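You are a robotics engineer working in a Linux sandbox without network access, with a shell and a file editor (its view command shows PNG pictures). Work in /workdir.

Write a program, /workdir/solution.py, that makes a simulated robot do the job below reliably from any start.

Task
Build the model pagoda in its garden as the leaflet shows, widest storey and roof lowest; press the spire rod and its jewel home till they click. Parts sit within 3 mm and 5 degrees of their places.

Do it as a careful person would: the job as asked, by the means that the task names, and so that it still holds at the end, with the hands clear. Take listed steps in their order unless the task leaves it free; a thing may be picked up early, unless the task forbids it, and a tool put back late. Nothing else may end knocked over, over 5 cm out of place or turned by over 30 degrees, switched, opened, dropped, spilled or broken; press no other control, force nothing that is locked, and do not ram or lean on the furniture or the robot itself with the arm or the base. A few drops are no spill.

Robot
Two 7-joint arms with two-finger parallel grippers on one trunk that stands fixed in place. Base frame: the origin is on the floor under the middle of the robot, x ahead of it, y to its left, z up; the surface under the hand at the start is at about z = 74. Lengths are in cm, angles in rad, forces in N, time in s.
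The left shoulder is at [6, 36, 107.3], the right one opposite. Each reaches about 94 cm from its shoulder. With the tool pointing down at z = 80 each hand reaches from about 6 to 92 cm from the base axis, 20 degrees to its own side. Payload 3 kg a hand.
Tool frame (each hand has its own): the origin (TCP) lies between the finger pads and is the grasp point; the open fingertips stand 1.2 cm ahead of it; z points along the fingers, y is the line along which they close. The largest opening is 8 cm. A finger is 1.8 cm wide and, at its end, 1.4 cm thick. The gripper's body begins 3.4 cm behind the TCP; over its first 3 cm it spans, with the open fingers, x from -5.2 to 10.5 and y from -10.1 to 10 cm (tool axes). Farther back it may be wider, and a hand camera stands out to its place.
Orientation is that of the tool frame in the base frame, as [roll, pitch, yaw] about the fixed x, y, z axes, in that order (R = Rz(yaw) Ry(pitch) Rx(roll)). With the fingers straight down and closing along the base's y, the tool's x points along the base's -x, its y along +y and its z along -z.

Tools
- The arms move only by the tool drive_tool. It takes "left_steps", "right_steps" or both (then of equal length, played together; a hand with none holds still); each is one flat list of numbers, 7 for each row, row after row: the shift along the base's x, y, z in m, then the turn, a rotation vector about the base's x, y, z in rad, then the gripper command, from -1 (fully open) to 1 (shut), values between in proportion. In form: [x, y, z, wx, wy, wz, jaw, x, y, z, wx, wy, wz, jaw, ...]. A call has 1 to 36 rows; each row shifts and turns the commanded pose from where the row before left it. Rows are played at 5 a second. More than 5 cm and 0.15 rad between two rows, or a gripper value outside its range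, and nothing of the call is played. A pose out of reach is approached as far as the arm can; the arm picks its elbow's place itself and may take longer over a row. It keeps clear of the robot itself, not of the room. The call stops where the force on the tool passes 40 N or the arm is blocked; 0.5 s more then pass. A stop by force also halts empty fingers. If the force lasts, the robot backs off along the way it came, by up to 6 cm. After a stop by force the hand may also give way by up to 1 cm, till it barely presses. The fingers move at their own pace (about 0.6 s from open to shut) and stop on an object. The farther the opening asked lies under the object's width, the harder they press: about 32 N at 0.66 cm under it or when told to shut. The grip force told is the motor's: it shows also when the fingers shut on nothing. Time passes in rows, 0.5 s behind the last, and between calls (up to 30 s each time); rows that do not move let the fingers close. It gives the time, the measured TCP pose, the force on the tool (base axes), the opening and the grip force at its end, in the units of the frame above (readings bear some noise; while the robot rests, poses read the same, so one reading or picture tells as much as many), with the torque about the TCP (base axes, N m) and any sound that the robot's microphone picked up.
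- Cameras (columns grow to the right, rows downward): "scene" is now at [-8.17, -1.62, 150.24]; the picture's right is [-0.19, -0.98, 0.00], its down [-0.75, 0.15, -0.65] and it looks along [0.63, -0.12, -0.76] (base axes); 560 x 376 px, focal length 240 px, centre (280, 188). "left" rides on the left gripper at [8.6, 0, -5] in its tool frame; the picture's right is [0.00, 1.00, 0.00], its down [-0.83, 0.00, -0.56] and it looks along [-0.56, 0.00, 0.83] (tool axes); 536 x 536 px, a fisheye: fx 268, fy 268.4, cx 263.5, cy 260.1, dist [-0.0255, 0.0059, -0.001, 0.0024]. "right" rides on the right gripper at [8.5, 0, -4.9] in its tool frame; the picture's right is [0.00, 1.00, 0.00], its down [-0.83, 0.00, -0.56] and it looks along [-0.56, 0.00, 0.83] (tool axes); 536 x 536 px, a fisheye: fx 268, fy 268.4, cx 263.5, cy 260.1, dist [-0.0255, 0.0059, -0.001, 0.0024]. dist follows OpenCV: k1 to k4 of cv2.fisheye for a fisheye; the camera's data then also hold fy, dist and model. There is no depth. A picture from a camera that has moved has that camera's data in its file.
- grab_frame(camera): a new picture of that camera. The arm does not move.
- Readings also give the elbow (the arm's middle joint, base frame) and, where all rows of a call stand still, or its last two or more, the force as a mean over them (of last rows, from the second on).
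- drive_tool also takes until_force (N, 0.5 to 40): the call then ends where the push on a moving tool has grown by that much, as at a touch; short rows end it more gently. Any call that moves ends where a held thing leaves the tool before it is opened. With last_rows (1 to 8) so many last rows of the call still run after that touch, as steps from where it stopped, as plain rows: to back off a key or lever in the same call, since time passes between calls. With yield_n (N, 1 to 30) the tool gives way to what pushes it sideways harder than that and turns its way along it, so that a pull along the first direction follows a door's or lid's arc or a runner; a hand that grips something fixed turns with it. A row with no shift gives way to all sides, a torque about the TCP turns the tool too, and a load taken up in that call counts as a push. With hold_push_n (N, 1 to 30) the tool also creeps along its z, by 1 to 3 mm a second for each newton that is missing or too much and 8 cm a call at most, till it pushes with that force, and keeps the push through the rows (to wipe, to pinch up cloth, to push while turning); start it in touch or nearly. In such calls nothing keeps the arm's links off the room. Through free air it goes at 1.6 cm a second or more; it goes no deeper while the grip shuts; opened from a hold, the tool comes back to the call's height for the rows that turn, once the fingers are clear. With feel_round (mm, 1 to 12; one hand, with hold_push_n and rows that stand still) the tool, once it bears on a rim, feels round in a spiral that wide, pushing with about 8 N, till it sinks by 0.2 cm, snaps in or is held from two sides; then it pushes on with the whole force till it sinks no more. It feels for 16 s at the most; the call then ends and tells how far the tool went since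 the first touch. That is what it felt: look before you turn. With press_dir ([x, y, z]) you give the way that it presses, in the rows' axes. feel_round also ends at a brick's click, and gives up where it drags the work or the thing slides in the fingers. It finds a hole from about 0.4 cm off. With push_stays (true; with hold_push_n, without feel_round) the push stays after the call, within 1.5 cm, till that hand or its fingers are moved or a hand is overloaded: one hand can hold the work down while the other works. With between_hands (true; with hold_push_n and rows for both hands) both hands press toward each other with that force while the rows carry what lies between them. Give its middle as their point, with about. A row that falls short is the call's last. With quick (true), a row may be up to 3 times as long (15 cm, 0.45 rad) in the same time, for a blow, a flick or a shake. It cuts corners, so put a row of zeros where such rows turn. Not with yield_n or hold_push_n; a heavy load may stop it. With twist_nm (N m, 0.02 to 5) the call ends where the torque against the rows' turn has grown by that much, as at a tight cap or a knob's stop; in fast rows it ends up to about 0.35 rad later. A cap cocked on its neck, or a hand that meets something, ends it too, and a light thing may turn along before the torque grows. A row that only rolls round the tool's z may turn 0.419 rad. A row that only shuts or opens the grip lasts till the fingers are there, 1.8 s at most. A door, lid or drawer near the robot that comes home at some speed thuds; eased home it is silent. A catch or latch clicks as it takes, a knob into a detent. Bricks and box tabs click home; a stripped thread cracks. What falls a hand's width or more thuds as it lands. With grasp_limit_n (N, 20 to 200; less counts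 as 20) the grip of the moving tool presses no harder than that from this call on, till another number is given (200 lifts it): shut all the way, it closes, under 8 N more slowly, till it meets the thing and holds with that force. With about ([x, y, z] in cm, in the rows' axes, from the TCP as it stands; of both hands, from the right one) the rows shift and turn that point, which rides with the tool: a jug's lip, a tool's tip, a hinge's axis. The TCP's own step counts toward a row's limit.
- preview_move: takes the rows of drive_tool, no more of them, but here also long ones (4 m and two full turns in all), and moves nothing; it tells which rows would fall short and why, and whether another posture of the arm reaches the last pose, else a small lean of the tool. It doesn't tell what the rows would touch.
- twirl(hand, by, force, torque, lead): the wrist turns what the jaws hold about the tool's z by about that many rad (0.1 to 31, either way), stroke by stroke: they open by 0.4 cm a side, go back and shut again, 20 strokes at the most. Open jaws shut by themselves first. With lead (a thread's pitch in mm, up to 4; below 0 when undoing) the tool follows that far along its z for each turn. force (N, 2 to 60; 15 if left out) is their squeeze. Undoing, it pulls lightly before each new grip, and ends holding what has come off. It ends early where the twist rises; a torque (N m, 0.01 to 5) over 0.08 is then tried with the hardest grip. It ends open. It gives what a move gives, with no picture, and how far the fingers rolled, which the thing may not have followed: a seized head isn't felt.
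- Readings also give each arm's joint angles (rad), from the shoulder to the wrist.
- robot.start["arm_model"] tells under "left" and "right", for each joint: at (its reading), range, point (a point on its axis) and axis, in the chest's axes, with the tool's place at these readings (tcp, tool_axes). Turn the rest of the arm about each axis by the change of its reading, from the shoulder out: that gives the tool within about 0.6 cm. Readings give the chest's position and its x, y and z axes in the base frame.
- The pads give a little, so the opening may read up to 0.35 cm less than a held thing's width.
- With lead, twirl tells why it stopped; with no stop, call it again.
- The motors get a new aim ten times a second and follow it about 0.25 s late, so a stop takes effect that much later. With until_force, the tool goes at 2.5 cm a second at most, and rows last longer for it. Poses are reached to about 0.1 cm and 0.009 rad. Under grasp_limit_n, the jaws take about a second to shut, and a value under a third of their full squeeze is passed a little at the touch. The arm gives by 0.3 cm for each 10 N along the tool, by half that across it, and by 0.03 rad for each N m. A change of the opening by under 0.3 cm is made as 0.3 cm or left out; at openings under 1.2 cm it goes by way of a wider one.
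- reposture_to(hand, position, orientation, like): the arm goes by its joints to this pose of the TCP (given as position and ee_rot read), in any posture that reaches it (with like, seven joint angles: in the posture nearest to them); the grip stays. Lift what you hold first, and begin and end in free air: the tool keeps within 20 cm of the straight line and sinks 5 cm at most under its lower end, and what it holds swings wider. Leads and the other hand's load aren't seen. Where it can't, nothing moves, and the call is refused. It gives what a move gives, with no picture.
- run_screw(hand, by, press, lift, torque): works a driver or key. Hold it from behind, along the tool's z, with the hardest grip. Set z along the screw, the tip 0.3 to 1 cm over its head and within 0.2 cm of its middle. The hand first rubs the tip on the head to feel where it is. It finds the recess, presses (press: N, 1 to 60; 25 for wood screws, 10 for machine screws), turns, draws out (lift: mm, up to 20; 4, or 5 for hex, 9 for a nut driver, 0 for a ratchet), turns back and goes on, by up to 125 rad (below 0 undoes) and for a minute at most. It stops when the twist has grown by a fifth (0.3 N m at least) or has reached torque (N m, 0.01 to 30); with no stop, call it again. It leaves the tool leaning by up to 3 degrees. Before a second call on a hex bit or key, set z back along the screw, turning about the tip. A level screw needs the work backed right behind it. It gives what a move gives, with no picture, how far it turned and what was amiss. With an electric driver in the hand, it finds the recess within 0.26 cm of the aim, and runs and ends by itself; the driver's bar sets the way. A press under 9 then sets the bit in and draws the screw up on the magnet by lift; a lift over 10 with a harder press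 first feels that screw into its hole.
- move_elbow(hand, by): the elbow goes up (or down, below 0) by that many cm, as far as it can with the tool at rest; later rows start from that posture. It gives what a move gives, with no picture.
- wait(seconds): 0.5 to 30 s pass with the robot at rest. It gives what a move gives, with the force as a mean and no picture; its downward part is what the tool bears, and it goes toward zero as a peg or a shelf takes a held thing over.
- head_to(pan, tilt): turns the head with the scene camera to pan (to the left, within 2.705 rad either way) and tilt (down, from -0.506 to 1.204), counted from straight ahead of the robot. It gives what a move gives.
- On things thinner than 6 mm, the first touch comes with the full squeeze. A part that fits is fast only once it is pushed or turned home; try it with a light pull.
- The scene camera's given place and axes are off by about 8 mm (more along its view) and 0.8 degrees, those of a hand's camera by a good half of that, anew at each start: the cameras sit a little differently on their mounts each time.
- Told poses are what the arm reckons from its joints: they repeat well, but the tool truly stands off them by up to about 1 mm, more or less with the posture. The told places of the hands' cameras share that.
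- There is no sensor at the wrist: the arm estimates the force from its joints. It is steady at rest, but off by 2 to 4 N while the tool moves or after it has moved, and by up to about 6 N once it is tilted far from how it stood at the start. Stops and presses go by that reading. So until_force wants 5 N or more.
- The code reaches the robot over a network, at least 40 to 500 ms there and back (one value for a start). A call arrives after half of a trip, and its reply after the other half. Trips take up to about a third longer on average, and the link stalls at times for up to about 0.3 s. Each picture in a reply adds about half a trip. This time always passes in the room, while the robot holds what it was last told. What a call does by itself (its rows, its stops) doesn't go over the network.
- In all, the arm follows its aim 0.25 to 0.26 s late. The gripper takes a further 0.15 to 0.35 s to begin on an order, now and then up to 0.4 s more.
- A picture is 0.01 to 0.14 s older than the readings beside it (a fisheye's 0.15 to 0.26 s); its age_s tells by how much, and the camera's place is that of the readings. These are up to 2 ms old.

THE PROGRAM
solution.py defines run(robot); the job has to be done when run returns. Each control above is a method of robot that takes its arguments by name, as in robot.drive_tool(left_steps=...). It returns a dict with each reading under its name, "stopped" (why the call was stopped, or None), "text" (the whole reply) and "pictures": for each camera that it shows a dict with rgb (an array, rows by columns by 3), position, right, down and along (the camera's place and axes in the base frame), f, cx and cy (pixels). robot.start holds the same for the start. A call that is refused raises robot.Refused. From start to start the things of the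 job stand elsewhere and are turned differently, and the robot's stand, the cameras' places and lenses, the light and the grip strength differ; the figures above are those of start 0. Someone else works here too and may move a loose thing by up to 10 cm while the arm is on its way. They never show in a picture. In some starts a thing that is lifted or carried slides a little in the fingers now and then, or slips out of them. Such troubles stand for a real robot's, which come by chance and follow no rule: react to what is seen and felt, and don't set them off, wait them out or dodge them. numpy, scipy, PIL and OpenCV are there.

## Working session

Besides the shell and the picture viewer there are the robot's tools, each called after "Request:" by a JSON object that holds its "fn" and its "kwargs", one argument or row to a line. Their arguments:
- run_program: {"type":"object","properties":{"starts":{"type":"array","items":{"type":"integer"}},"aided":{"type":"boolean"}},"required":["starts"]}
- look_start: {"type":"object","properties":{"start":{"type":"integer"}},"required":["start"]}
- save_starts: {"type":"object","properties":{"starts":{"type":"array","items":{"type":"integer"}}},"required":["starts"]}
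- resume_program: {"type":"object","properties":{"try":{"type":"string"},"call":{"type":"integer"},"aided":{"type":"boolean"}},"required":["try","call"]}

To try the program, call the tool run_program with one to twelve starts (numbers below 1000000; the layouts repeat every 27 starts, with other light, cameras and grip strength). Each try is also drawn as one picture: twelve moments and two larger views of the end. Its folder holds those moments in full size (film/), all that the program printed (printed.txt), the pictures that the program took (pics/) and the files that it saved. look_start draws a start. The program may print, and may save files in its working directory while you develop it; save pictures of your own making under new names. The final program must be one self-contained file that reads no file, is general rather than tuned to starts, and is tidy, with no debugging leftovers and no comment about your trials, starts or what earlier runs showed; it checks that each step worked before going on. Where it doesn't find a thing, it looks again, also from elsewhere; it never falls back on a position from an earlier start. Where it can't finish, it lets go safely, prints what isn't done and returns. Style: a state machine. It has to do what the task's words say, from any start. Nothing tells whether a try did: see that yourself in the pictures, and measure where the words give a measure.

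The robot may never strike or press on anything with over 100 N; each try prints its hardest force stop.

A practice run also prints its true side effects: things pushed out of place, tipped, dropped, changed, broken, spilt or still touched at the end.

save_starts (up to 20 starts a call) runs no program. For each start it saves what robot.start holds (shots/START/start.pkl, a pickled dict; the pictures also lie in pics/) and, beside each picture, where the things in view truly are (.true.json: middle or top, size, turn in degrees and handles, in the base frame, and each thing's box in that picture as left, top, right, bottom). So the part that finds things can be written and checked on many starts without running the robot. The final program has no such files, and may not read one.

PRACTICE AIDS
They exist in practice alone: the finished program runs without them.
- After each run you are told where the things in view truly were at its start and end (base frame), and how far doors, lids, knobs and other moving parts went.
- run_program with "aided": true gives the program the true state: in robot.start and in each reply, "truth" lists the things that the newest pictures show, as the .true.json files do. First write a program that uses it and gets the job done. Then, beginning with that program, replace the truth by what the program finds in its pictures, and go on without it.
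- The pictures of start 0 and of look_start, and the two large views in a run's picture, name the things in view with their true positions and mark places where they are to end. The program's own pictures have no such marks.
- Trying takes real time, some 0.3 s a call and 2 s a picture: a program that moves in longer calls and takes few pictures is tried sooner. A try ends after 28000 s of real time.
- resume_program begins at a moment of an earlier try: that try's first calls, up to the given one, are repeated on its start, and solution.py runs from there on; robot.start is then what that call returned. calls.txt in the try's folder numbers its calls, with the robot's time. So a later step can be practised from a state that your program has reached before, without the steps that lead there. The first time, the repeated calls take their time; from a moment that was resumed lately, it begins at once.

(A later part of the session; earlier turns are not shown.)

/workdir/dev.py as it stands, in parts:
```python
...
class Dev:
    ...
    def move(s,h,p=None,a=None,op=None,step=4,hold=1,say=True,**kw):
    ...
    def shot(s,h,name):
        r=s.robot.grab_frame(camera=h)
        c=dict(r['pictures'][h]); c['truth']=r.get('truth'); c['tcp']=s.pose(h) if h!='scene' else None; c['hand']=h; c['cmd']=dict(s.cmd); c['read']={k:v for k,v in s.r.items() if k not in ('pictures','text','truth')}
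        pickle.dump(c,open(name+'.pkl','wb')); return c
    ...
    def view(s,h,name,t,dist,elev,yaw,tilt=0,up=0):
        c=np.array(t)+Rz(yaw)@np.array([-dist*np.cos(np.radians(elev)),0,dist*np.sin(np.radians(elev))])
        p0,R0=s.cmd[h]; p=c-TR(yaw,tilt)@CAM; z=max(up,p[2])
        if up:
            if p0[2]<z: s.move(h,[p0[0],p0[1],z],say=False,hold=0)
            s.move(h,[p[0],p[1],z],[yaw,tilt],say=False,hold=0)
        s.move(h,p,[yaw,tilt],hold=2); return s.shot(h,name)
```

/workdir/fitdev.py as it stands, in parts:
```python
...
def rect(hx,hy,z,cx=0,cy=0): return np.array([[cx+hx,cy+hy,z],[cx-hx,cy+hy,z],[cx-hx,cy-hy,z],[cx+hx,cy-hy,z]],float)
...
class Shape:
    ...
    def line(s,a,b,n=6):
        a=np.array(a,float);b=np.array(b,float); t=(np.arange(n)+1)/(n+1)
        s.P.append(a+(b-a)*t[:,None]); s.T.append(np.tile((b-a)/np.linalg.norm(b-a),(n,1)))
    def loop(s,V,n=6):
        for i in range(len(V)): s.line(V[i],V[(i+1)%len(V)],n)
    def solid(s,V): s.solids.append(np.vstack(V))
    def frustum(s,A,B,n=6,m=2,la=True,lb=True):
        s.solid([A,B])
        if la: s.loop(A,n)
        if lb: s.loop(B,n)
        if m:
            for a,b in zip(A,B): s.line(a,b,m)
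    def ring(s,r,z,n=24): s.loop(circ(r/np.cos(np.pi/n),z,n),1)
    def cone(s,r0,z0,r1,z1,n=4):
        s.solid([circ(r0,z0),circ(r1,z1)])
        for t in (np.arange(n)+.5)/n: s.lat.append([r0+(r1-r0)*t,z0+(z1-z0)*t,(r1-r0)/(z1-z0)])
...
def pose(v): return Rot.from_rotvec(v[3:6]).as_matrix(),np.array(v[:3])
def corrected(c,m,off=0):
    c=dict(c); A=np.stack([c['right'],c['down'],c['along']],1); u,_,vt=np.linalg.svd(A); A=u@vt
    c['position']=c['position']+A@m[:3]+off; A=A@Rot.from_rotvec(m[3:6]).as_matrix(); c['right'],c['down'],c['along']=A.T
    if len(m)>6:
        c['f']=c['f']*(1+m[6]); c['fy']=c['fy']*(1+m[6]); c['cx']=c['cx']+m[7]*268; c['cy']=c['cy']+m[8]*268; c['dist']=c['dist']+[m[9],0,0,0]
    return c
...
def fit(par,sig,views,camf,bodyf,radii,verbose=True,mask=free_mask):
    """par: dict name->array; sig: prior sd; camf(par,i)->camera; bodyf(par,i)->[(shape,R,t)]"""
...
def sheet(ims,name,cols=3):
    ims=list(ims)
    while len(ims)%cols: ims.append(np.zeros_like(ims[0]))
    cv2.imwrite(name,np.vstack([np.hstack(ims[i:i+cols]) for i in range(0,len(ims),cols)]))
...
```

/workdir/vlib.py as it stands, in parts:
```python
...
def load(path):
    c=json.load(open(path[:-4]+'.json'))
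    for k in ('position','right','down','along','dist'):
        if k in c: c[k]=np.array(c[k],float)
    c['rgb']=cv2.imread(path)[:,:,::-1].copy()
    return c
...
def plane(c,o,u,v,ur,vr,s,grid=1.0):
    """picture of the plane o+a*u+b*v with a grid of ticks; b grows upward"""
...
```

View /workdir/v/a.png

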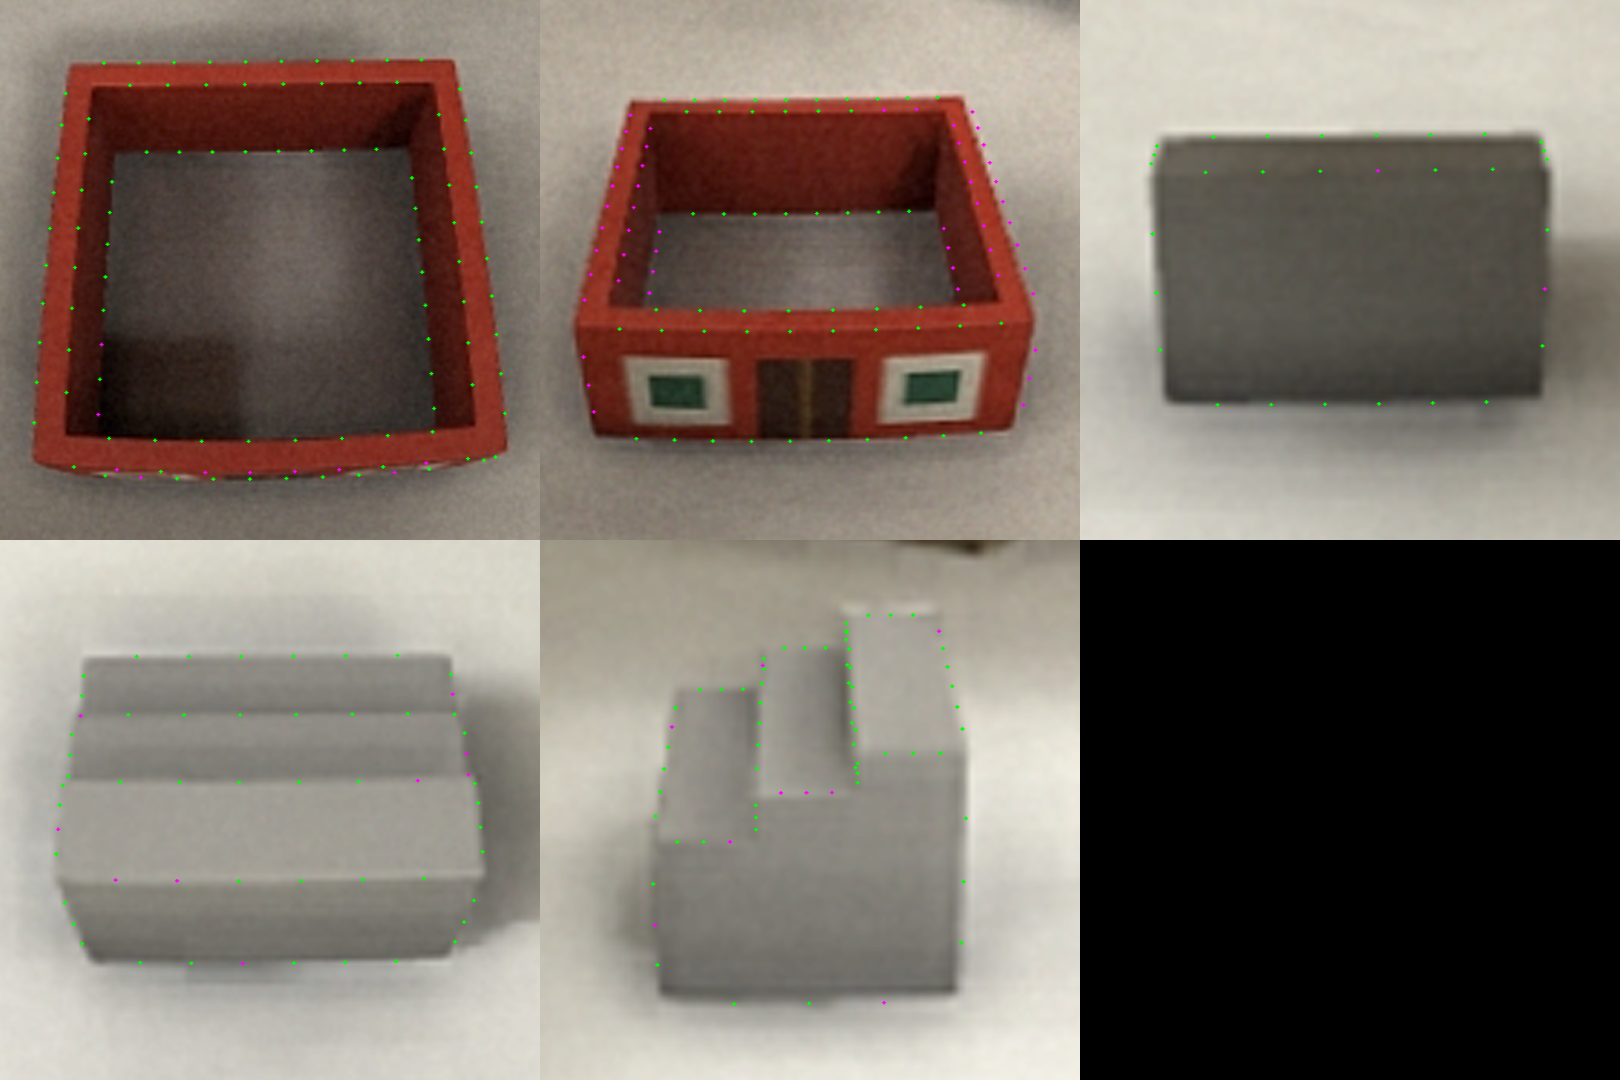

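```bash
cd /workdir; cat > f5.py <<'E'
from fitdev import *
from vlib import plane
par=pickle.load(open('cal1.pkl','rb'))
L=lambda r,n: (lambda c: corrected(c,par[c['hand']],par['loff'] if c['hand']=='left' else 0))(pickle.load(open(f'runs/{r}_start0/{n}.pkl','rb')))
def axisview(c,p,w,zr,s,off=0,yaw=None):
    p=np.array(p,float); d=p-c['position']; d[2]=0; d/=np.linalg.norm(d)
    if yaw is not None: d=np.array([np.cos(np.radians(yaw)),np.sin(np.radians(yaw)),0])
    return plane(c,p-d*off,[d[1],-d[0],0],[0,0,1],(-w,w),zr,s,.5)
ims=[axisview(L('005','lantern_a'),[38.0,14.12,74],1.6,(-.4,5.2),150,0.65,-42),axisview(L('005','lantern_a'),[38.0,14.12,74],1.6,(-.4,5.2),150,1.1,-42),
axisview(L('005','tree_a'),[88.0,19.92,74],2.2,(-.6,8.73),90)[:840]]
ims.append(axisview(L('005','rod_a'),[73.6,3.12,74],1.4,(-.6,8.73),90)[:840])
cv2.imwrite('v/a.png',np.hstack([cv2.convertScaleAbs(i[:839],alpha=1.5) for i in ims]))
ims=[axisview(L('005','roof_b'),[54.3,-52.76,74],6.2,(-.4,3.6),65,5.7,-48),axisview(L('005','roof_b'),[54.3,-52.76,74],6.2,(-.4,3.6),65,2.2,-48),
axisview(L('005','toproof_b'),[81.9,-18.56,74],6.2,(.4,4.4),65,1.1,9),axisview(L('005','toproof_b'),[81.9,-18.56,74],6.2,(-.4,3.6),65,4.7,9),
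plane(L('007','cal_left9'),[73.6,3.12,75.5],[0,-1,0],[1,0,0],(-20,10),(-4.8,4.9),26.85),plane(L('007','cal_right1'),[73.6,3.12,75.5],[0,-1,0],[1,0,0],(-20,10),(-4.8,4.9),26.85)]
print([i.shape for i in ims])
sheet([cv2.convertScaleAbs(i[:260,:806],alpha=1.5) for i in ims],'v/b.png',2)
E
python3 f5.py
```

```text
[(260, 806, 3), (260, 806, 3), (260, 806, 3), (260, 806, 3), (261, 806, 3), (261, 806, 3)]
```

View /workdir/v/a.png

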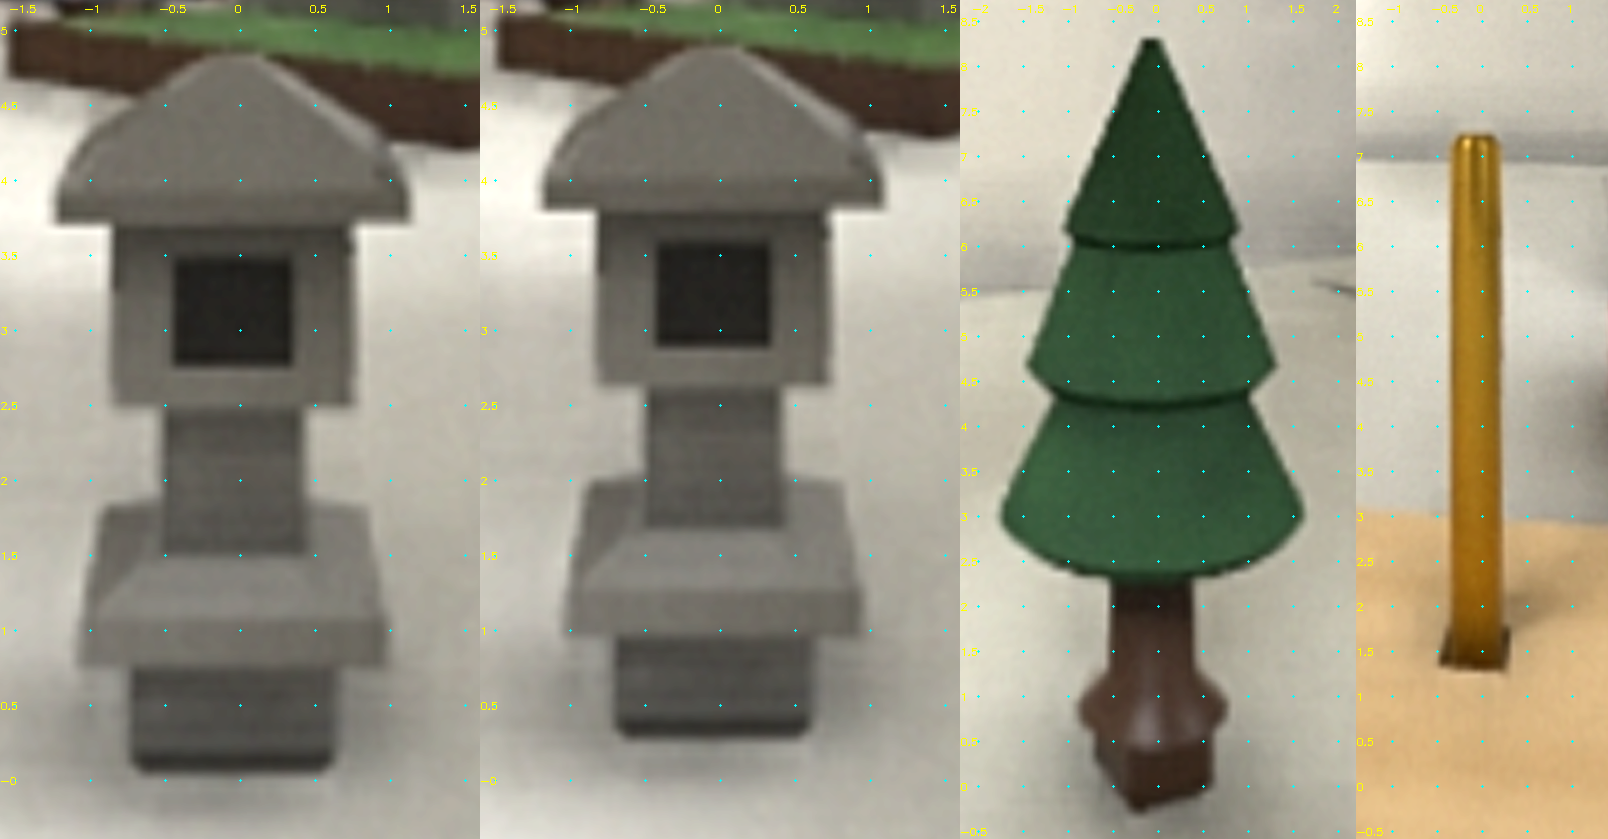

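View /workdir/v/b.png

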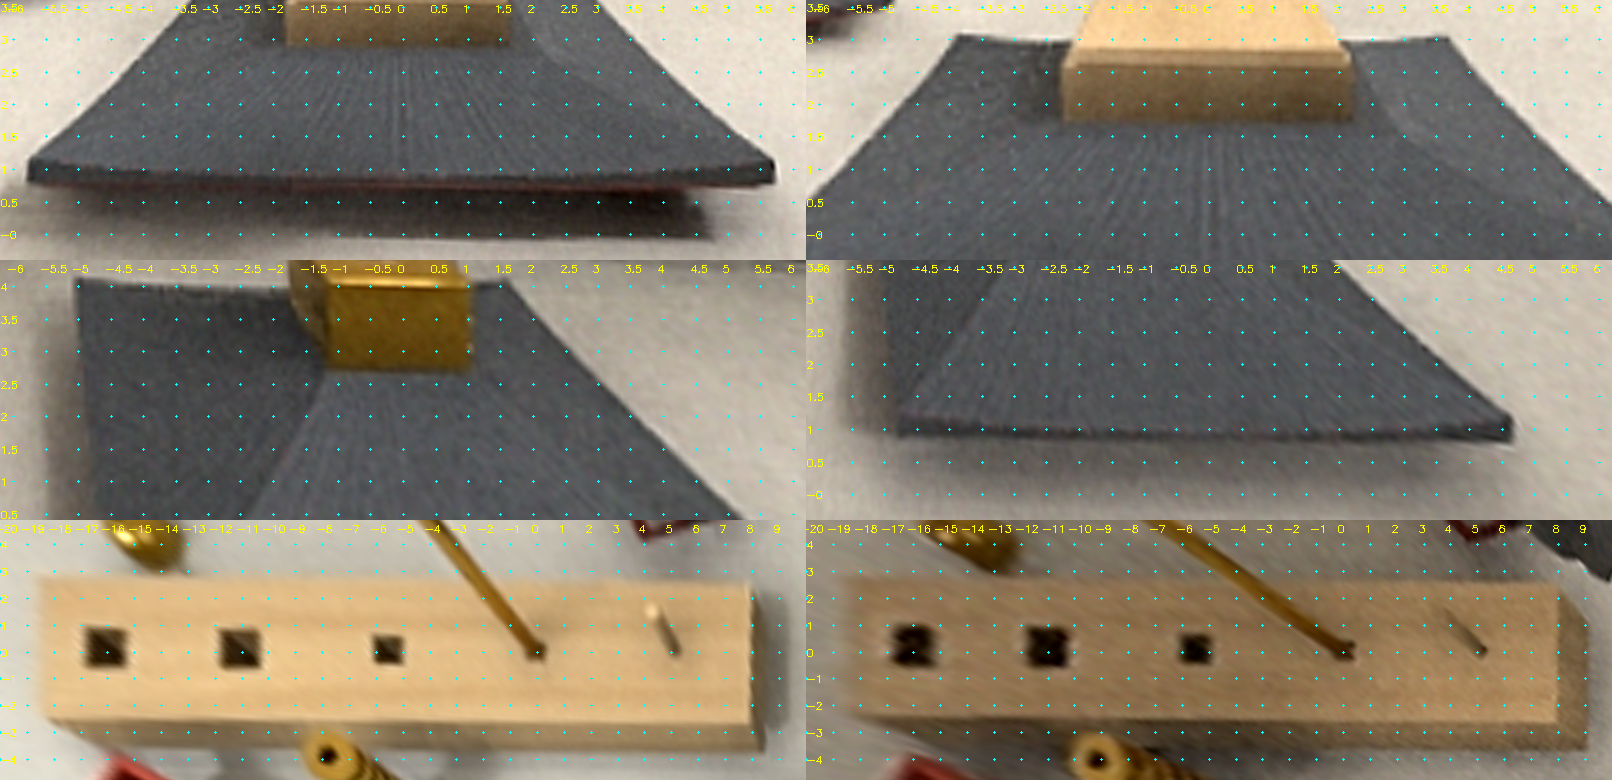

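```bash
cd /workdir; cat > f6.py <<'E'
from fitdev import *
from vlib import plane
par=pickle.load(open('cal1.pkl','rb'))
L=lambda r,n: (lambda c: corrected(c,par[c['hand']],par['loff'] if c['hand']=='left' else 0))(pickle.load(open(f'runs/{r}_start0/{n}.pkl','rb')))
def axisview(c,p,w,zr,s,off=0,yaw=None):
    p=np.array(p,float); d=p-c['position']; d[2]=0; d/=np.linalg.norm(d)
    if yaw is not None: d=np.array([np.cos(np.radians(yaw)),np.sin(np.radians(yaw)),0])
    return plane(c,p-d*off,[d[1],-d[0],0],[0,0,1],(-w,w),zr,s,.5)
ims=[plane(L('005','jewel_b'),[74.5,-24,74.8],[0,-1,0],[1,0,0],(-2.5,2.5),(-2.5,2.5),100,.5),plane(L('005','jewel_a'),[74.5,-24,74.8],[0,-1,0],[1,0,0],(-2.5,2.5),(-2.5,2.5),100,.5),
plane(L('007','cal_right3'),[74.5,-24,74.8],[0,-1,0],[1,0,0],(-2.5,2.5),(-2.5,2.5),100,.5),
axisview(L('005','ring_a'),[68.2,8.72,74],2.5,(-.75,4.25),100),axisview(L('005','tree_a'),[79.2,19.32,74],2.5,(-1.75,3.25),100),plane(L('005','dome_a'),[79.2,19.32,75.2],[0,-1,0],[1,0,0],(-2.5,2.5),(-2.5,2.5),100,.5)]
sheet([cv2.convertScaleAbs(i[:500,:500],alpha=1.5) for i in ims],'v/b.png',3)
E
python3 f6.py
```

```text
(no output)
```

View /workdir/v/b.png

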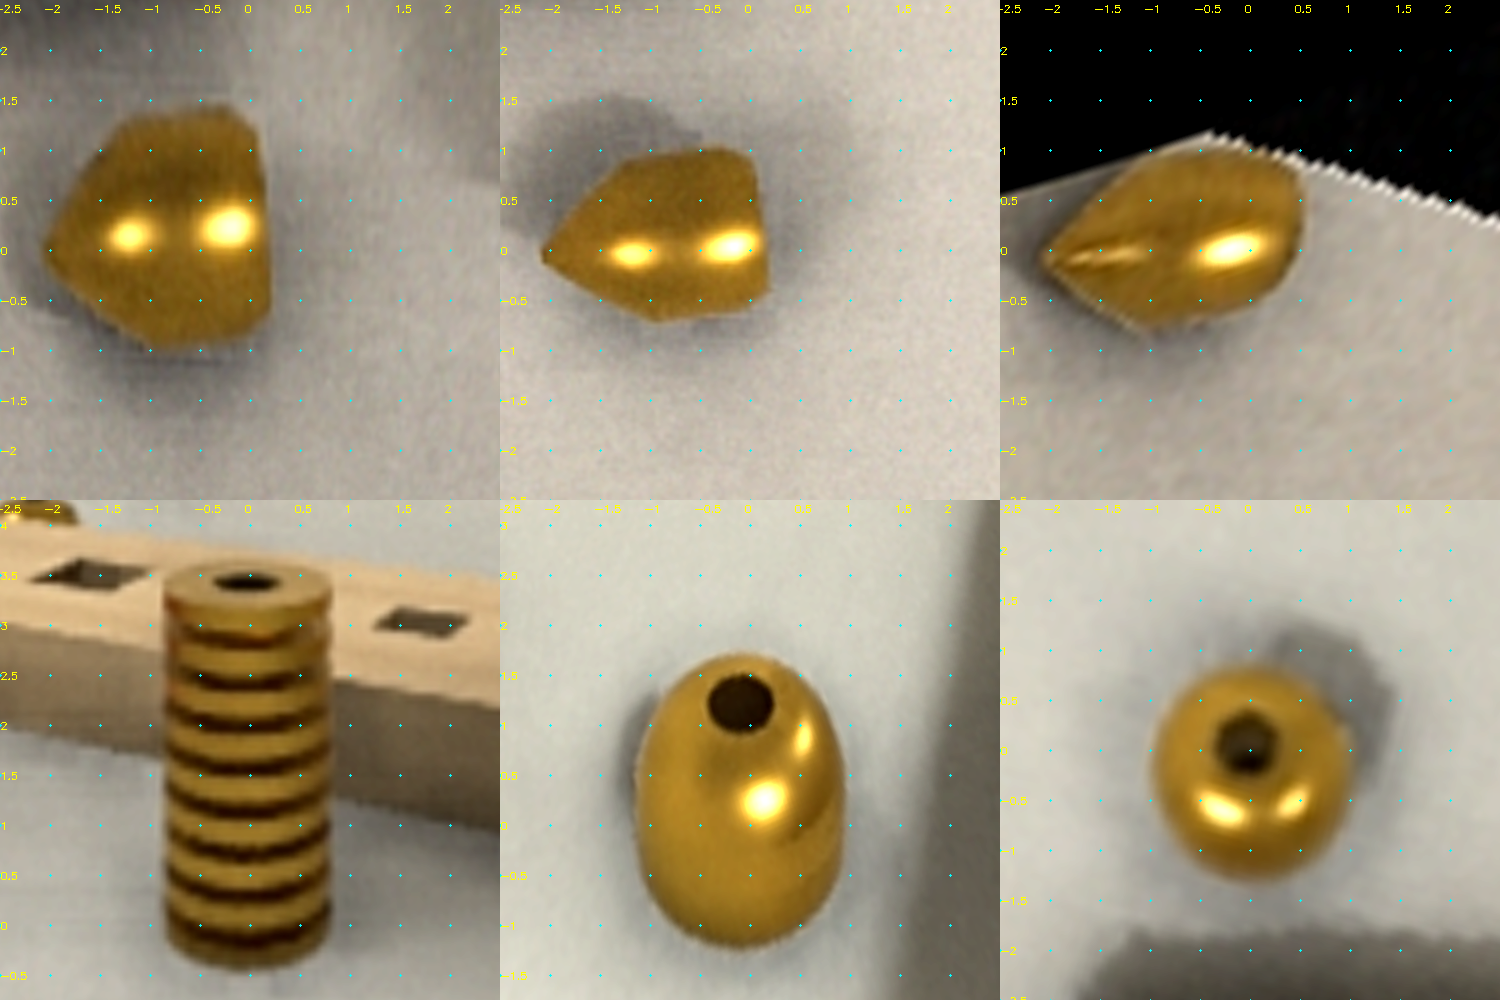

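```bash
cd /workdir; cat >> fitdev.py <<'E'
def lathe(prof,rings=(),n=3):
    s=Shape()
    for (r0,z0),(r1,z1) in zip(prof,prof[1:]):
        if z1>z0: s.cone(r0,z0,r1,z1,max(1,int((z1-z0)*n+.5)))
    for r,z in rings: s.ring(r,z,16)
    return s
def rodshape(r=.27,L=6.8): return lathe([(r,0),(r,L)],[(r-.05,0),(r-.05,L)],4)
def toproof(g=(4.7,1.15,2.7,4.1,.3,.95,.2)):
    e,c,z0,z1,h,ez,up=g
    s=Shape(); s.frustum(rect(c,c,z0),rect(c,c,z1),5,3); s.loop(rect(h,h,z1),2)
    u=np.linspace(-1,1,9)
    for k in range(4):
        R=Rot.from_euler('z',90*k,degrees=True).as_matrix()
        Q=np.stack([np.full(9,e),u*e,ez+up*u*u],1)@R.T
        for a,b in zip(Q,Q[1:]): s.line(a,b,2)
    s.solid([rect(e-.05,e-.05,ez-.05),rect(c,c,z0)])
    return s
E
cat > solution.py <<'E'
import sys; sys.path.insert(0,'/workdir')
from dev import *
import fitdev as F
par=pickle.load(open('/workdir/cal1.pkl','rb'))
def cor(c): return F.corrected(c,par[c['hand']],par['loff'] if c['hand']=='left' else 0)
def truth(c,n): return [t for t in c['truth'] if t['name']==n][0]
def run(robot):
    d=Dev(robot); h='right'
    d.move('left',[50,35,105],[0,0])
    d.move(h,[73.6,3.12,88],[60,0],op=3); d.move(h,[73.6,3.12,83.5]); d.shot(h,'rodhover')
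    d.move(h,[73.6,3.12,80.3],step=1); d.move(h,op=0,hold=4); d.shot(h,'rodgrip')
    d.move(h,[73.6,3.12,82.3],step=.5); d.move(h,[73.6,3.12,90]); d.shot(h,'rodheld')
    d.move(h,[76,-13.4,88],[10,0]); c=d.shot(h,'roof0')
    t=truth(c,'narrowest pagoda roof'); print(t)
    d.move(h,[t['centre'][0]-1,t['centre'][1],87]); c=d.shot(h,'roof1')
    t=truth(c,'narrowest pagoda roof'); print(t)
    p=dict(pose=np.array([t['centre'][0]-.1,t['centre'][1]-.06,74,0,0,np.radians(t['yaw'])])); V=[cor(c)]
    p,dr=F.fit(p,dict(pose=[.3,.3,0,0,0,.1]),V,lambda p,i:V[i],lambda p,i:[(F.toproof(),*F.pose(p['pose']))],[5,3,2,1.5])
    cv2.imwrite('fit1.png',dr(0))
    d.move(h,[p['pose'][0],p['pose'][1],85]); d.shot(h,'rodover')
    d.view('left','rodside',[p['pose'][0],p['pose'][1],79],17,30,-70,35)
E
```

```text
(no output)
```

Request:
{"fn": "run_program", "kwargs": {
  "starts": [0],
  "aided": true
}}

```text
start 0: the program ran to its end; ended at 31 s after 18 calls; force stops 1, the hardest at 51 N; side effects: pg spire is still touched; picture: runs/008_start0/film.png
truly, at the start (base frame, cm): widest pagoda storey middle [38.0, -6.1, 75.1], turned -60.0 degrees; widest pagoda roof middle [54.4, -52.7, 75.4], turned 132.0 degrees; wide pagoda storey middle [53.2, 12.2, 75.1], turned 80.0 degrees; wide pagoda roof middle [72.1, -36.2, 75.4], turned -94.0 degrees; middling pagoda storey middle [82.5, -1.4, 75.1], turned -162.0 degrees; middling pagoda roof middle [39.4, -27.3, 75.4], turned 137.0 degrees; narrow pagoda storey middle [43.1, 22.6, 75.1], turned 98.0 degrees; narrow pagoda roof middle [73.4, -50.4, 75.4], turned -96.0 degrees; narrowest pagoda storey middle [66.8, 17.1, 75.1], turned -120.0 degrees; narrowest pagoda roof middle [79.7, -13.4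, 76.0], turned -82.0 degrees; model lantern middle [38.1, 14.2, 76.3], turned 138.0 degrees; model lantern middle [46.8, 13.4, 76.3], turned 79.0 degrees; model tree middle [88.1, 20.0, 78.1], turned 175.0 degrees; model stair middle [67.6, 31.2, 75.0], turned 125.0 degrees; spire dome middle [79.3, 19.4, 74.6], turned 86.0 degrees; ring stack middle [68.3, 8.8, 75.7], turned 55.0 degrees
truly, at the end (base frame, cm): widest pagoda storey middle [38.0, -6.1, 75.1], turned -60.0 degrees; widest pagoda roof middle [54.4, -52.7, 75.4], turned 132.0 degrees; wide pagoda storey middle [53.2, 12.2, 75.1], turned 80.0 degrees; wide pagoda roof middle [72.1, -36.2, 75.4], turned -94.0 degrees; middling pagoda storey middle [82.5, -1.4, 75.1], turned -162.0 degrees; middling pagoda roof middle [39.4, -27.3, 75.4], turned 137.0 degrees; narrow pagoda storey middle [43.1, 22.6, 75.1], turned 98.0 degrees; narrow pagoda roof middle [73.4, -50.4, 75.4], turned -96.0 degrees; narrowest pagoda storey middle [66.8, 17.1, 75.1], turned -120.0 degrees; narrowest pagoda roof middle [79.7, -13.4, 76.0], turned -82.0 degrees; model lantern middle [38.1, 14.2, 76.3], turned 138.0 degrees; model lantern middle [46.8, 13.4, 76.3], turned 79.0 degrees; model tree middle [88.1, 20.0, 78.1], turned 175.0 degrees; model stair middle [67.6, 31.2, 75.0], turned 125.0 degrees; spire dome middle [79.3, 19.4, 74.6], turned 86.0 degrees; ring stack middle [68.3, 8.8, 75.7], turned 55.0 degrees
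left [ 50.  35. 105.] 1.3 -> [49.96, 35.02, 104.98] [3.141, -0.002, 3.142] F [-0.5, -0.7, -0.6] op 8.01 0.1 None 2.0 {}
right [73.6   3.12 88.  ] 2.2 -> [73.61, 3.16, 88.05] [-3.14, -0.002, -2.094] F [-2.1, 1.6, 1.8] op 3.0 0.0 None 5.3 {}
right [73.6   3.12 83.5 ] 1.3 -> [73.58, 3.16, 83.51] [-3.14, -0.002, -2.094] F [-1.1, 1.4, 2.8] op 3.0 0.1 None 7.0 {}
right [73.6   3.12 80.3 ] 1.4 -> [73.56, 3.15, 80.34] [-3.14, 0.0, -2.096] F [0.5, 1.0, 0.8] op 3.0 0.2 None 9.9 {}
right [73.6   3.12 80.3 ] 1.8 -> [73.57, 3.15, 80.35] [-3.14, 0.0, -2.096] F [-1.6, 2.1, 1.8] op 0.6 31.9 None 12.3 {}
right [73.6   3.12 82.3 ] 2.4 -> [73.58, 3.18, 82.3] [-3.142, 0.0, -2.096] F [-1.7, 0.9, 0.4] op 0.6 32.7 None 15.0 {}
right [73.6   3.12 90.  ] 1.8 -> [73.55, 3.15, 90.05] [-3.14, 0.0, -2.096] F [-0.7, 1.2, 2.3] op 0.6 31.4 None 16.8 {}
right [ 76.  -13.4  88. ] 3.1 -> [75.9, -13.37, 88.04] [-3.138, 0.0, -2.962] F [-1.1, 2.1, 1.3] op 0.6 31.7 None 20.2 {}
{'name': 'narrowest pagoda roof', 'centre': [79.7, -13.4, 76.0], 'size': [9.4, 9.4, 4.1], 'yaw': -82.0, 'tilt': 0, 'foot_top_z': [74.0, 78.1]}
right [ 78.7 -13.4  87. ] 1.7 -> [78.63, -13.39, 86.96] [-3.138, 0.0, -2.971] F [-0.7, 0.5, 1.2] op 0.6 32.2 None 22.3 {}
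{'name': 'narrowest pagoda roof', 'centre': [79.7, -13.4, 76.0], 'size': [9.4, 9.4, 4.1], 'yaw': -82.0, 'tilt': 0, 'foot_top_z': [74.0, 78.1]}
n 103 found 1.0 med|e| 0.381 in.7 0.78
   pose [ 79.662 -13.462  74.      0.      0.     -1.433] +- [0.013 0.008 0.    0.    0.    0.003]
right [ 79.66 -13.46  85.  ] 1.8 -> [79.62, -13.43, 84.97] [-3.138, 0.0, -2.971] F [-0.8, 1.6, 1.7] op 0.6 31.9 None 24.6 {}
left [78.02 -8.94 88.34] 5.5 -> [77.75, -7.35, 90.17] [3.098, 0.654, 1.921] F [-3.1, 0.2, 0.7] op 8.01 0.0 stopped in row 15 (left hand): the force on the tool passed its limit at 51 N (the readings are from after the stop) (hand on the other arm); the commanded pose is now the measured one 30.5 {}
```

```bash
cd /workdir; cat runs/008_start0/calls.txt | tail -5; cat > f7.py <<'E'
from fitdev import *
from vlib import plane
par=pickle.load(open('cal1.pkl','rb'))
L=lambda r,n: (lambda c: corrected(c,par[c['hand']],par['loff'] if c['hand']=='left' else 0))(pickle.load(open(f'runs/{r}_start0/{n}.pkl','rb')))
ims=[]
for n in ('rodhover','rodgrip','rodheld','rodover'):
    c=L('008',n); p,R=c['tcp']; ims.append(plane(c,p,R[:,1],-R[:,2],(-2,2),(-8,1.5),95,.5))
sheet([cv2.convertScaleAbs(i[:900,:380],alpha=1.5) for i in ims],'v/b.png',4)
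E
python3 f7.py
```

```text
14 22.9 s grab_frame
15 24.6 s drive_tool
16 25.1 s grab_frame
17 30.5 s drive_tool
18 30.9 s grab_frame
```

View /workdir/v/b.png

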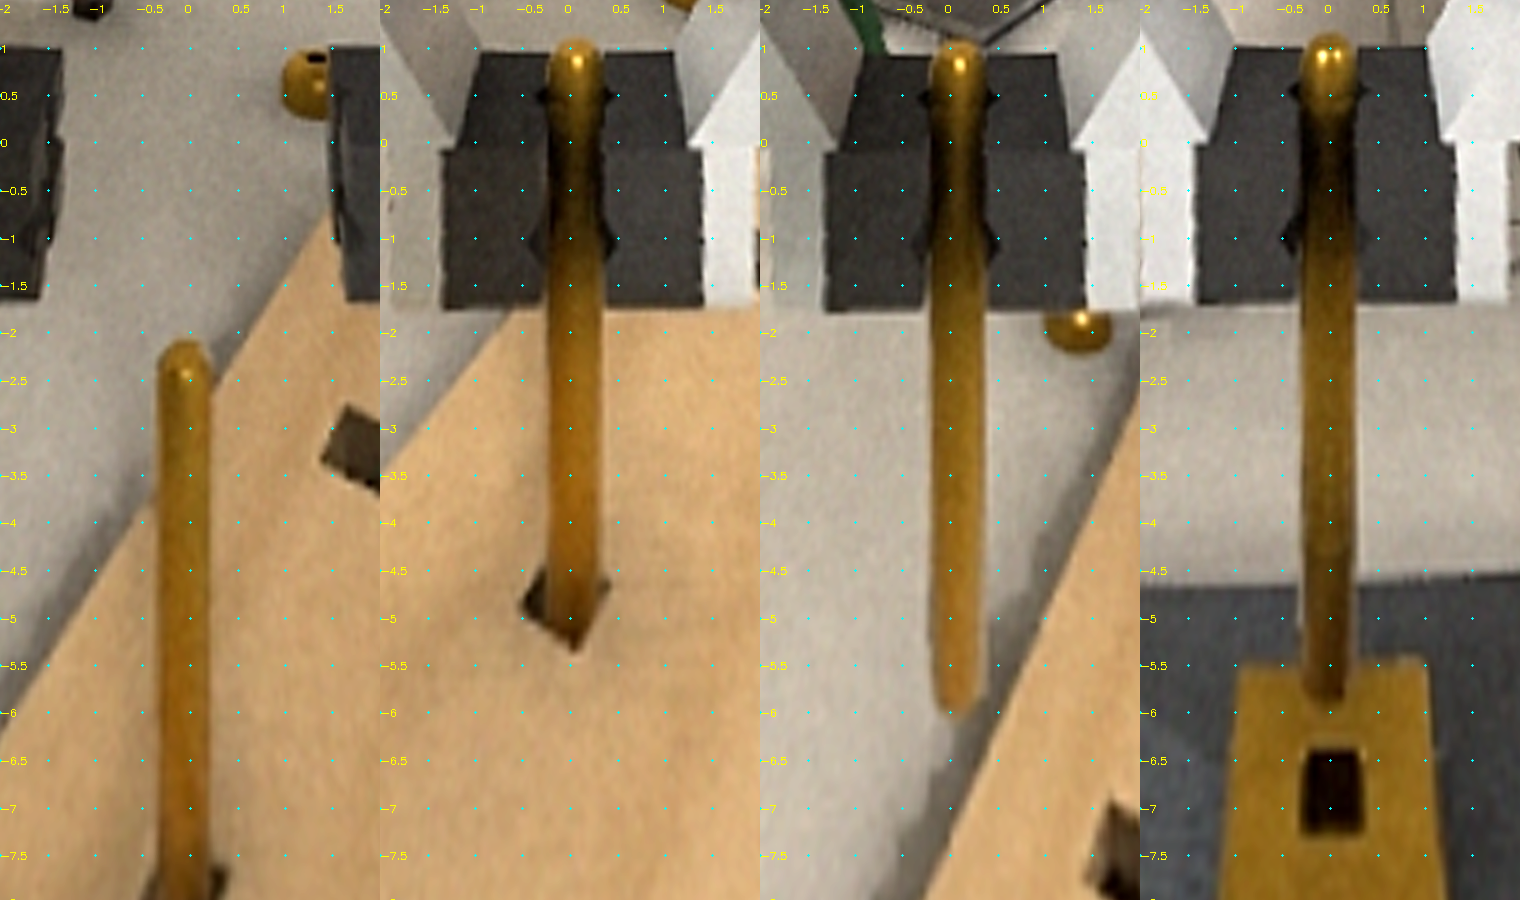

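```bash
cd /workdir; cat > solution.py <<'E'
import sys; sys.path.insert(0,'/workdir')
from dev import *
def run(robot):
    if 'right_position' not in robot.start: robot.start=robot.wait(seconds=0.5)
    d=Dev(robot); h='right'
    x,y=79.66,-13.46
    d.move(h,[x,y,84.3],[10,0])
    for z in np.arange(84.0,81.9,-0.15):
        r=d.move(h,[x,y,z],hold=2)
        if r['right_force'][2]>28: break
    d.shot(h,'rodin')
    d.move(h,op=3,hold=4); d.shot(h,'rodfree'); d.move(h,[x,y,92])
    d.move(h,[74.68,-23.55,84],[-82,0],op=3.5); d.shot(h,'jew0')
    d.move(h,[74.68,-23.55,78.5]); d.shot(h,'jew1')
    d.move(h,[74.68,-23.55,75.35],step=.5); d.move(h,op=0,hold=4); d.shot(h,'jew2')
    d.move(h,[74.68,-23.55,78.5],step=1); d.move(h,[70,-23,92]); d.shot(h,'jew3')
E
```

```text
(no output)
```

Request:
{"fn": "resume_program", "kwargs": {
  "try": "008_start0",
  "call": 15,
  "aided": true
}}

```text
start 0: the program ran to its end; ended at 72 s after 29 calls; force stops 0; side effects: pg jewel is still touched; picture: runs/009_start0/film.png
truly, at the start (base frame, cm): widest pagoda storey middle [38.0, -6.1, 75.1], turned -60.0 degrees; widest pagoda roof middle [54.4, -52.7, 75.4], turned 132.0 degrees; wide pagoda storey middle [53.2, 12.2, 75.1], turned 80.0 degrees; wide pagoda roof middle [72.1, -36.2, 75.4], turned -94.0 degrees; middling pagoda storey middle [82.5, -1.4, 75.1], turned -162.0 degrees; middling pagoda roof middle [39.4, -27.3, 75.4], turned 137.0 degrees; narrow pagoda storey middle [43.1, 22.6, 75.1], turned 98.0 degrees; narrow pagoda roof middle [73.4, -50.4, 75.4], turned -96.0 degrees; narrowest pagoda storey middle [66.8, 17.1, 75.1], turned -120.0 degrees; narrowest pagoda roof middle [79.7, -13.4, 76.0], turned -82.0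 degrees; model lantern middle [38.1, 14.2, 76.3], turned 138.0 degrees; model lantern middle [46.8, 13.4, 76.3], turned 79.0 degrees; model tree middle [88.1, 20.0, 78.1], turned 175.0 degrees; model stair middle [67.6, 31.2, 75.0], turned 125.0 degrees; spire dome middle [79.3, 19.4, 74.6], turned 86.0 degrees; ring stack middle [68.3, 8.8, 75.7], turned 55.0 degrees
truly, at the end (base frame, cm): widest pagoda storey middle [38.0, -6.1, 75.1], turned -60.0 degrees; widest pagoda roof middle [54.4, -52.7, 75.4], turned 132.0 degrees; wide pagoda storey middle [53.2, 12.2, 75.1], turned 80.0 degrees; wide pagoda roof middle [72.1, -36.2, 75.4], turned -94.0 degrees; middling pagoda storey middle [82.5, -1.4, 75.1], turned -162.0 degrees; middling pagoda roof middle [39.4, -27.3, 75.4], turned 137.0 degrees; narrow pagoda storey middle [43.1, 22.6, 75.1], turned 98.0 degrees; narrow pagoda roof middle [73.4, -50.4, 75.4], turned -96.0 degrees; narrowest pagoda storey middle [66.8, 17.1, 75.1], turned -120.0 degrees; narrowest pagoda roof middle [79.8, -13.3, 76.0], turned -82.0 degrees; model lantern middle [38.1, 14.2, 76.3], turned 138.0 degrees; model lantern middle [46.8, 13.4, 76.3], turned 79.0 degrees; model tree middle [88.1, 20.0, 78.1], turned 175.0 degrees; model stair middle [67.6, 31.2, 75.0], turned 125.0 degrees; spire dome middle [79.3, 19.4, 74.6], turned 86.0 degrees; ring stack middle [68.3, 8.8, 75.7], turned 55.0 degrees
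46  83.7 ] 1.8 -> [79.62, -13.43, 83.78] [3.137, 0.004, -2.962] F [-0.2, 1.5, 1.2] op 0.6 31.8 None 30.7 {}
right [ 79.66 -13.46  83.55] 1.8 -> [79.71, -13.43, 83.57] [3.137, 0.004, -2.962] F [0.2, 2.4, 1.9] op 0.6 31.9 None 32.3 {}
right [ 79.66 -13.46  83.4 ] 2.0 -> [79.69, -13.41, 83.44] [3.137, 0.004, -2.962] F [0.1, 2.1, 1.3] op 0.6 31.2 None 33.9 {}
right [ 79.66 -13.46  83.25] 1.8 -> [79.68, -13.4, 83.31] [3.137, 0.004, -2.962] F [-0.6, 0.3, 2.1] op 0.6 32.3 None 35.5 {}
right [ 79.66 -13.46  83.1 ] 1.8 -> [79.69, -13.41, 83.17] [3.137, 0.004, -2.962] F [-0.2, 0.9, 2.2] op 0.6 31.7 None 37.1 {}
right [ 79.66 -13.46  82.95] 1.9 -> [79.69, -13.39, 83.03] [3.137, 0.004, -2.962] F [0.2, 1.3, 1.0] op 0.6 31.4 None 38.6 {}
right [ 79.66 -13.46  82.8 ] 2.5 -> [79.68, -13.38, 82.99] [3.137, 0.002, -2.962] F [-1.3, 2.0, 4.1] op 0.6 31.8 None 40.5 {}
right [ 79.66 -13.46  82.65] 1.9 -> [79.7, -13.4, 82.97] [3.137, 0.004, -2.962] F [-2.0, 1.7, 7.4] op 0.6 32.1 None 42.1 {}
right [ 79.66 -13.46  82.5 ] 1.8 -> [79.72, -13.39, 82.97] [3.138, 0.004, -2.962] F [-2.6, 1.5, 9.0] op 0.6 32.0 None 43.7 {}
right [ 79.66 -13.46  82.35] 2.2 -> [79.73, -13.37, 82.89] [3.138, 0.004, -2.962] F [-3.7, 0.5, 9.1] op 0.6 32.0 None 45.4 {'heard': 'snap'}
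right [ 79.66 -13.46  82.2 ] 1.8 -> [79.71, -13.38, 82.89] [3.137, 0.009, -2.962] F [-3.9, 0.5, 10.3] op 0.6 31.9 None 47.1 {}
right [ 79.66 -13.46  82.05] 1.7 -> [79.73, -13.38, 82.88] [3.137, 0.009, -2.962] F [-3.9, 0.3, 15.1] op 0.6 31.6 None 48.6 {}
right [ 79.66 -13.46  82.05] 2.8 -> [79.73, -13.38, 82.89] [3.138, 0.01, -2.962] F [-1.5, 0.9, 2.5] op 3.0 0.1 None 52.2 {}
right [ 79.66 -13.46  92.  ] 1.3 -> [79.67, -13.45, 92.1] [3.135, 0.003, -2.962] F [-0.3, 1.6, 1.0] op 3.0 0.0 None 54.7 {}
right [ 74.68 -23.55  84.  ] 2.6 -> [74.74, -23.51, 84.0] [3.137, -0.002, 1.71] F [-0.6, 2.9, 1.2] op 3.48 0.1 None 58.3 {}
right [ 74.68 -23.55  78.5 ] 1.1 -> [74.73, -23.55, 78.48] [3.138, -0.002, 1.712] F [-1.3, 1.1, 1.4] op 3.48 0.1 None 60.7 {}
right [ 74.68 -23.55  75.35] 1.8 -> [74.75, -23.51, 75.42] [3.138, -0.002, 1.712] F [-0.7, 0.9, 2.7] op 3.48 0.1 None 64.1 {}
right [ 74.68 -23.55  75.35] 2.3 -> [74.75, -23.51, 75.43] [3.137, -0.002, 1.712] F [-0.5, 0.8, 2.9] op 1.5 31.7 None 66.5 {}
right [ 74.68 -23.55  78.5 ] 2.8 -> [74.75, -23.55, 78.53] [3.138, -0.002, 1.712] F [-1.2, 0.8, 0.3] op 1.5 32.3 None 69.2 {}
right [ 70. -23.  92.] 2.5 -> [70.03, -22.9, 92.04] [3.138, -0.002, 1.712] F [-0.6, 0.8, 2.8] op 1.5 32.0 None 71.2 {}
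```

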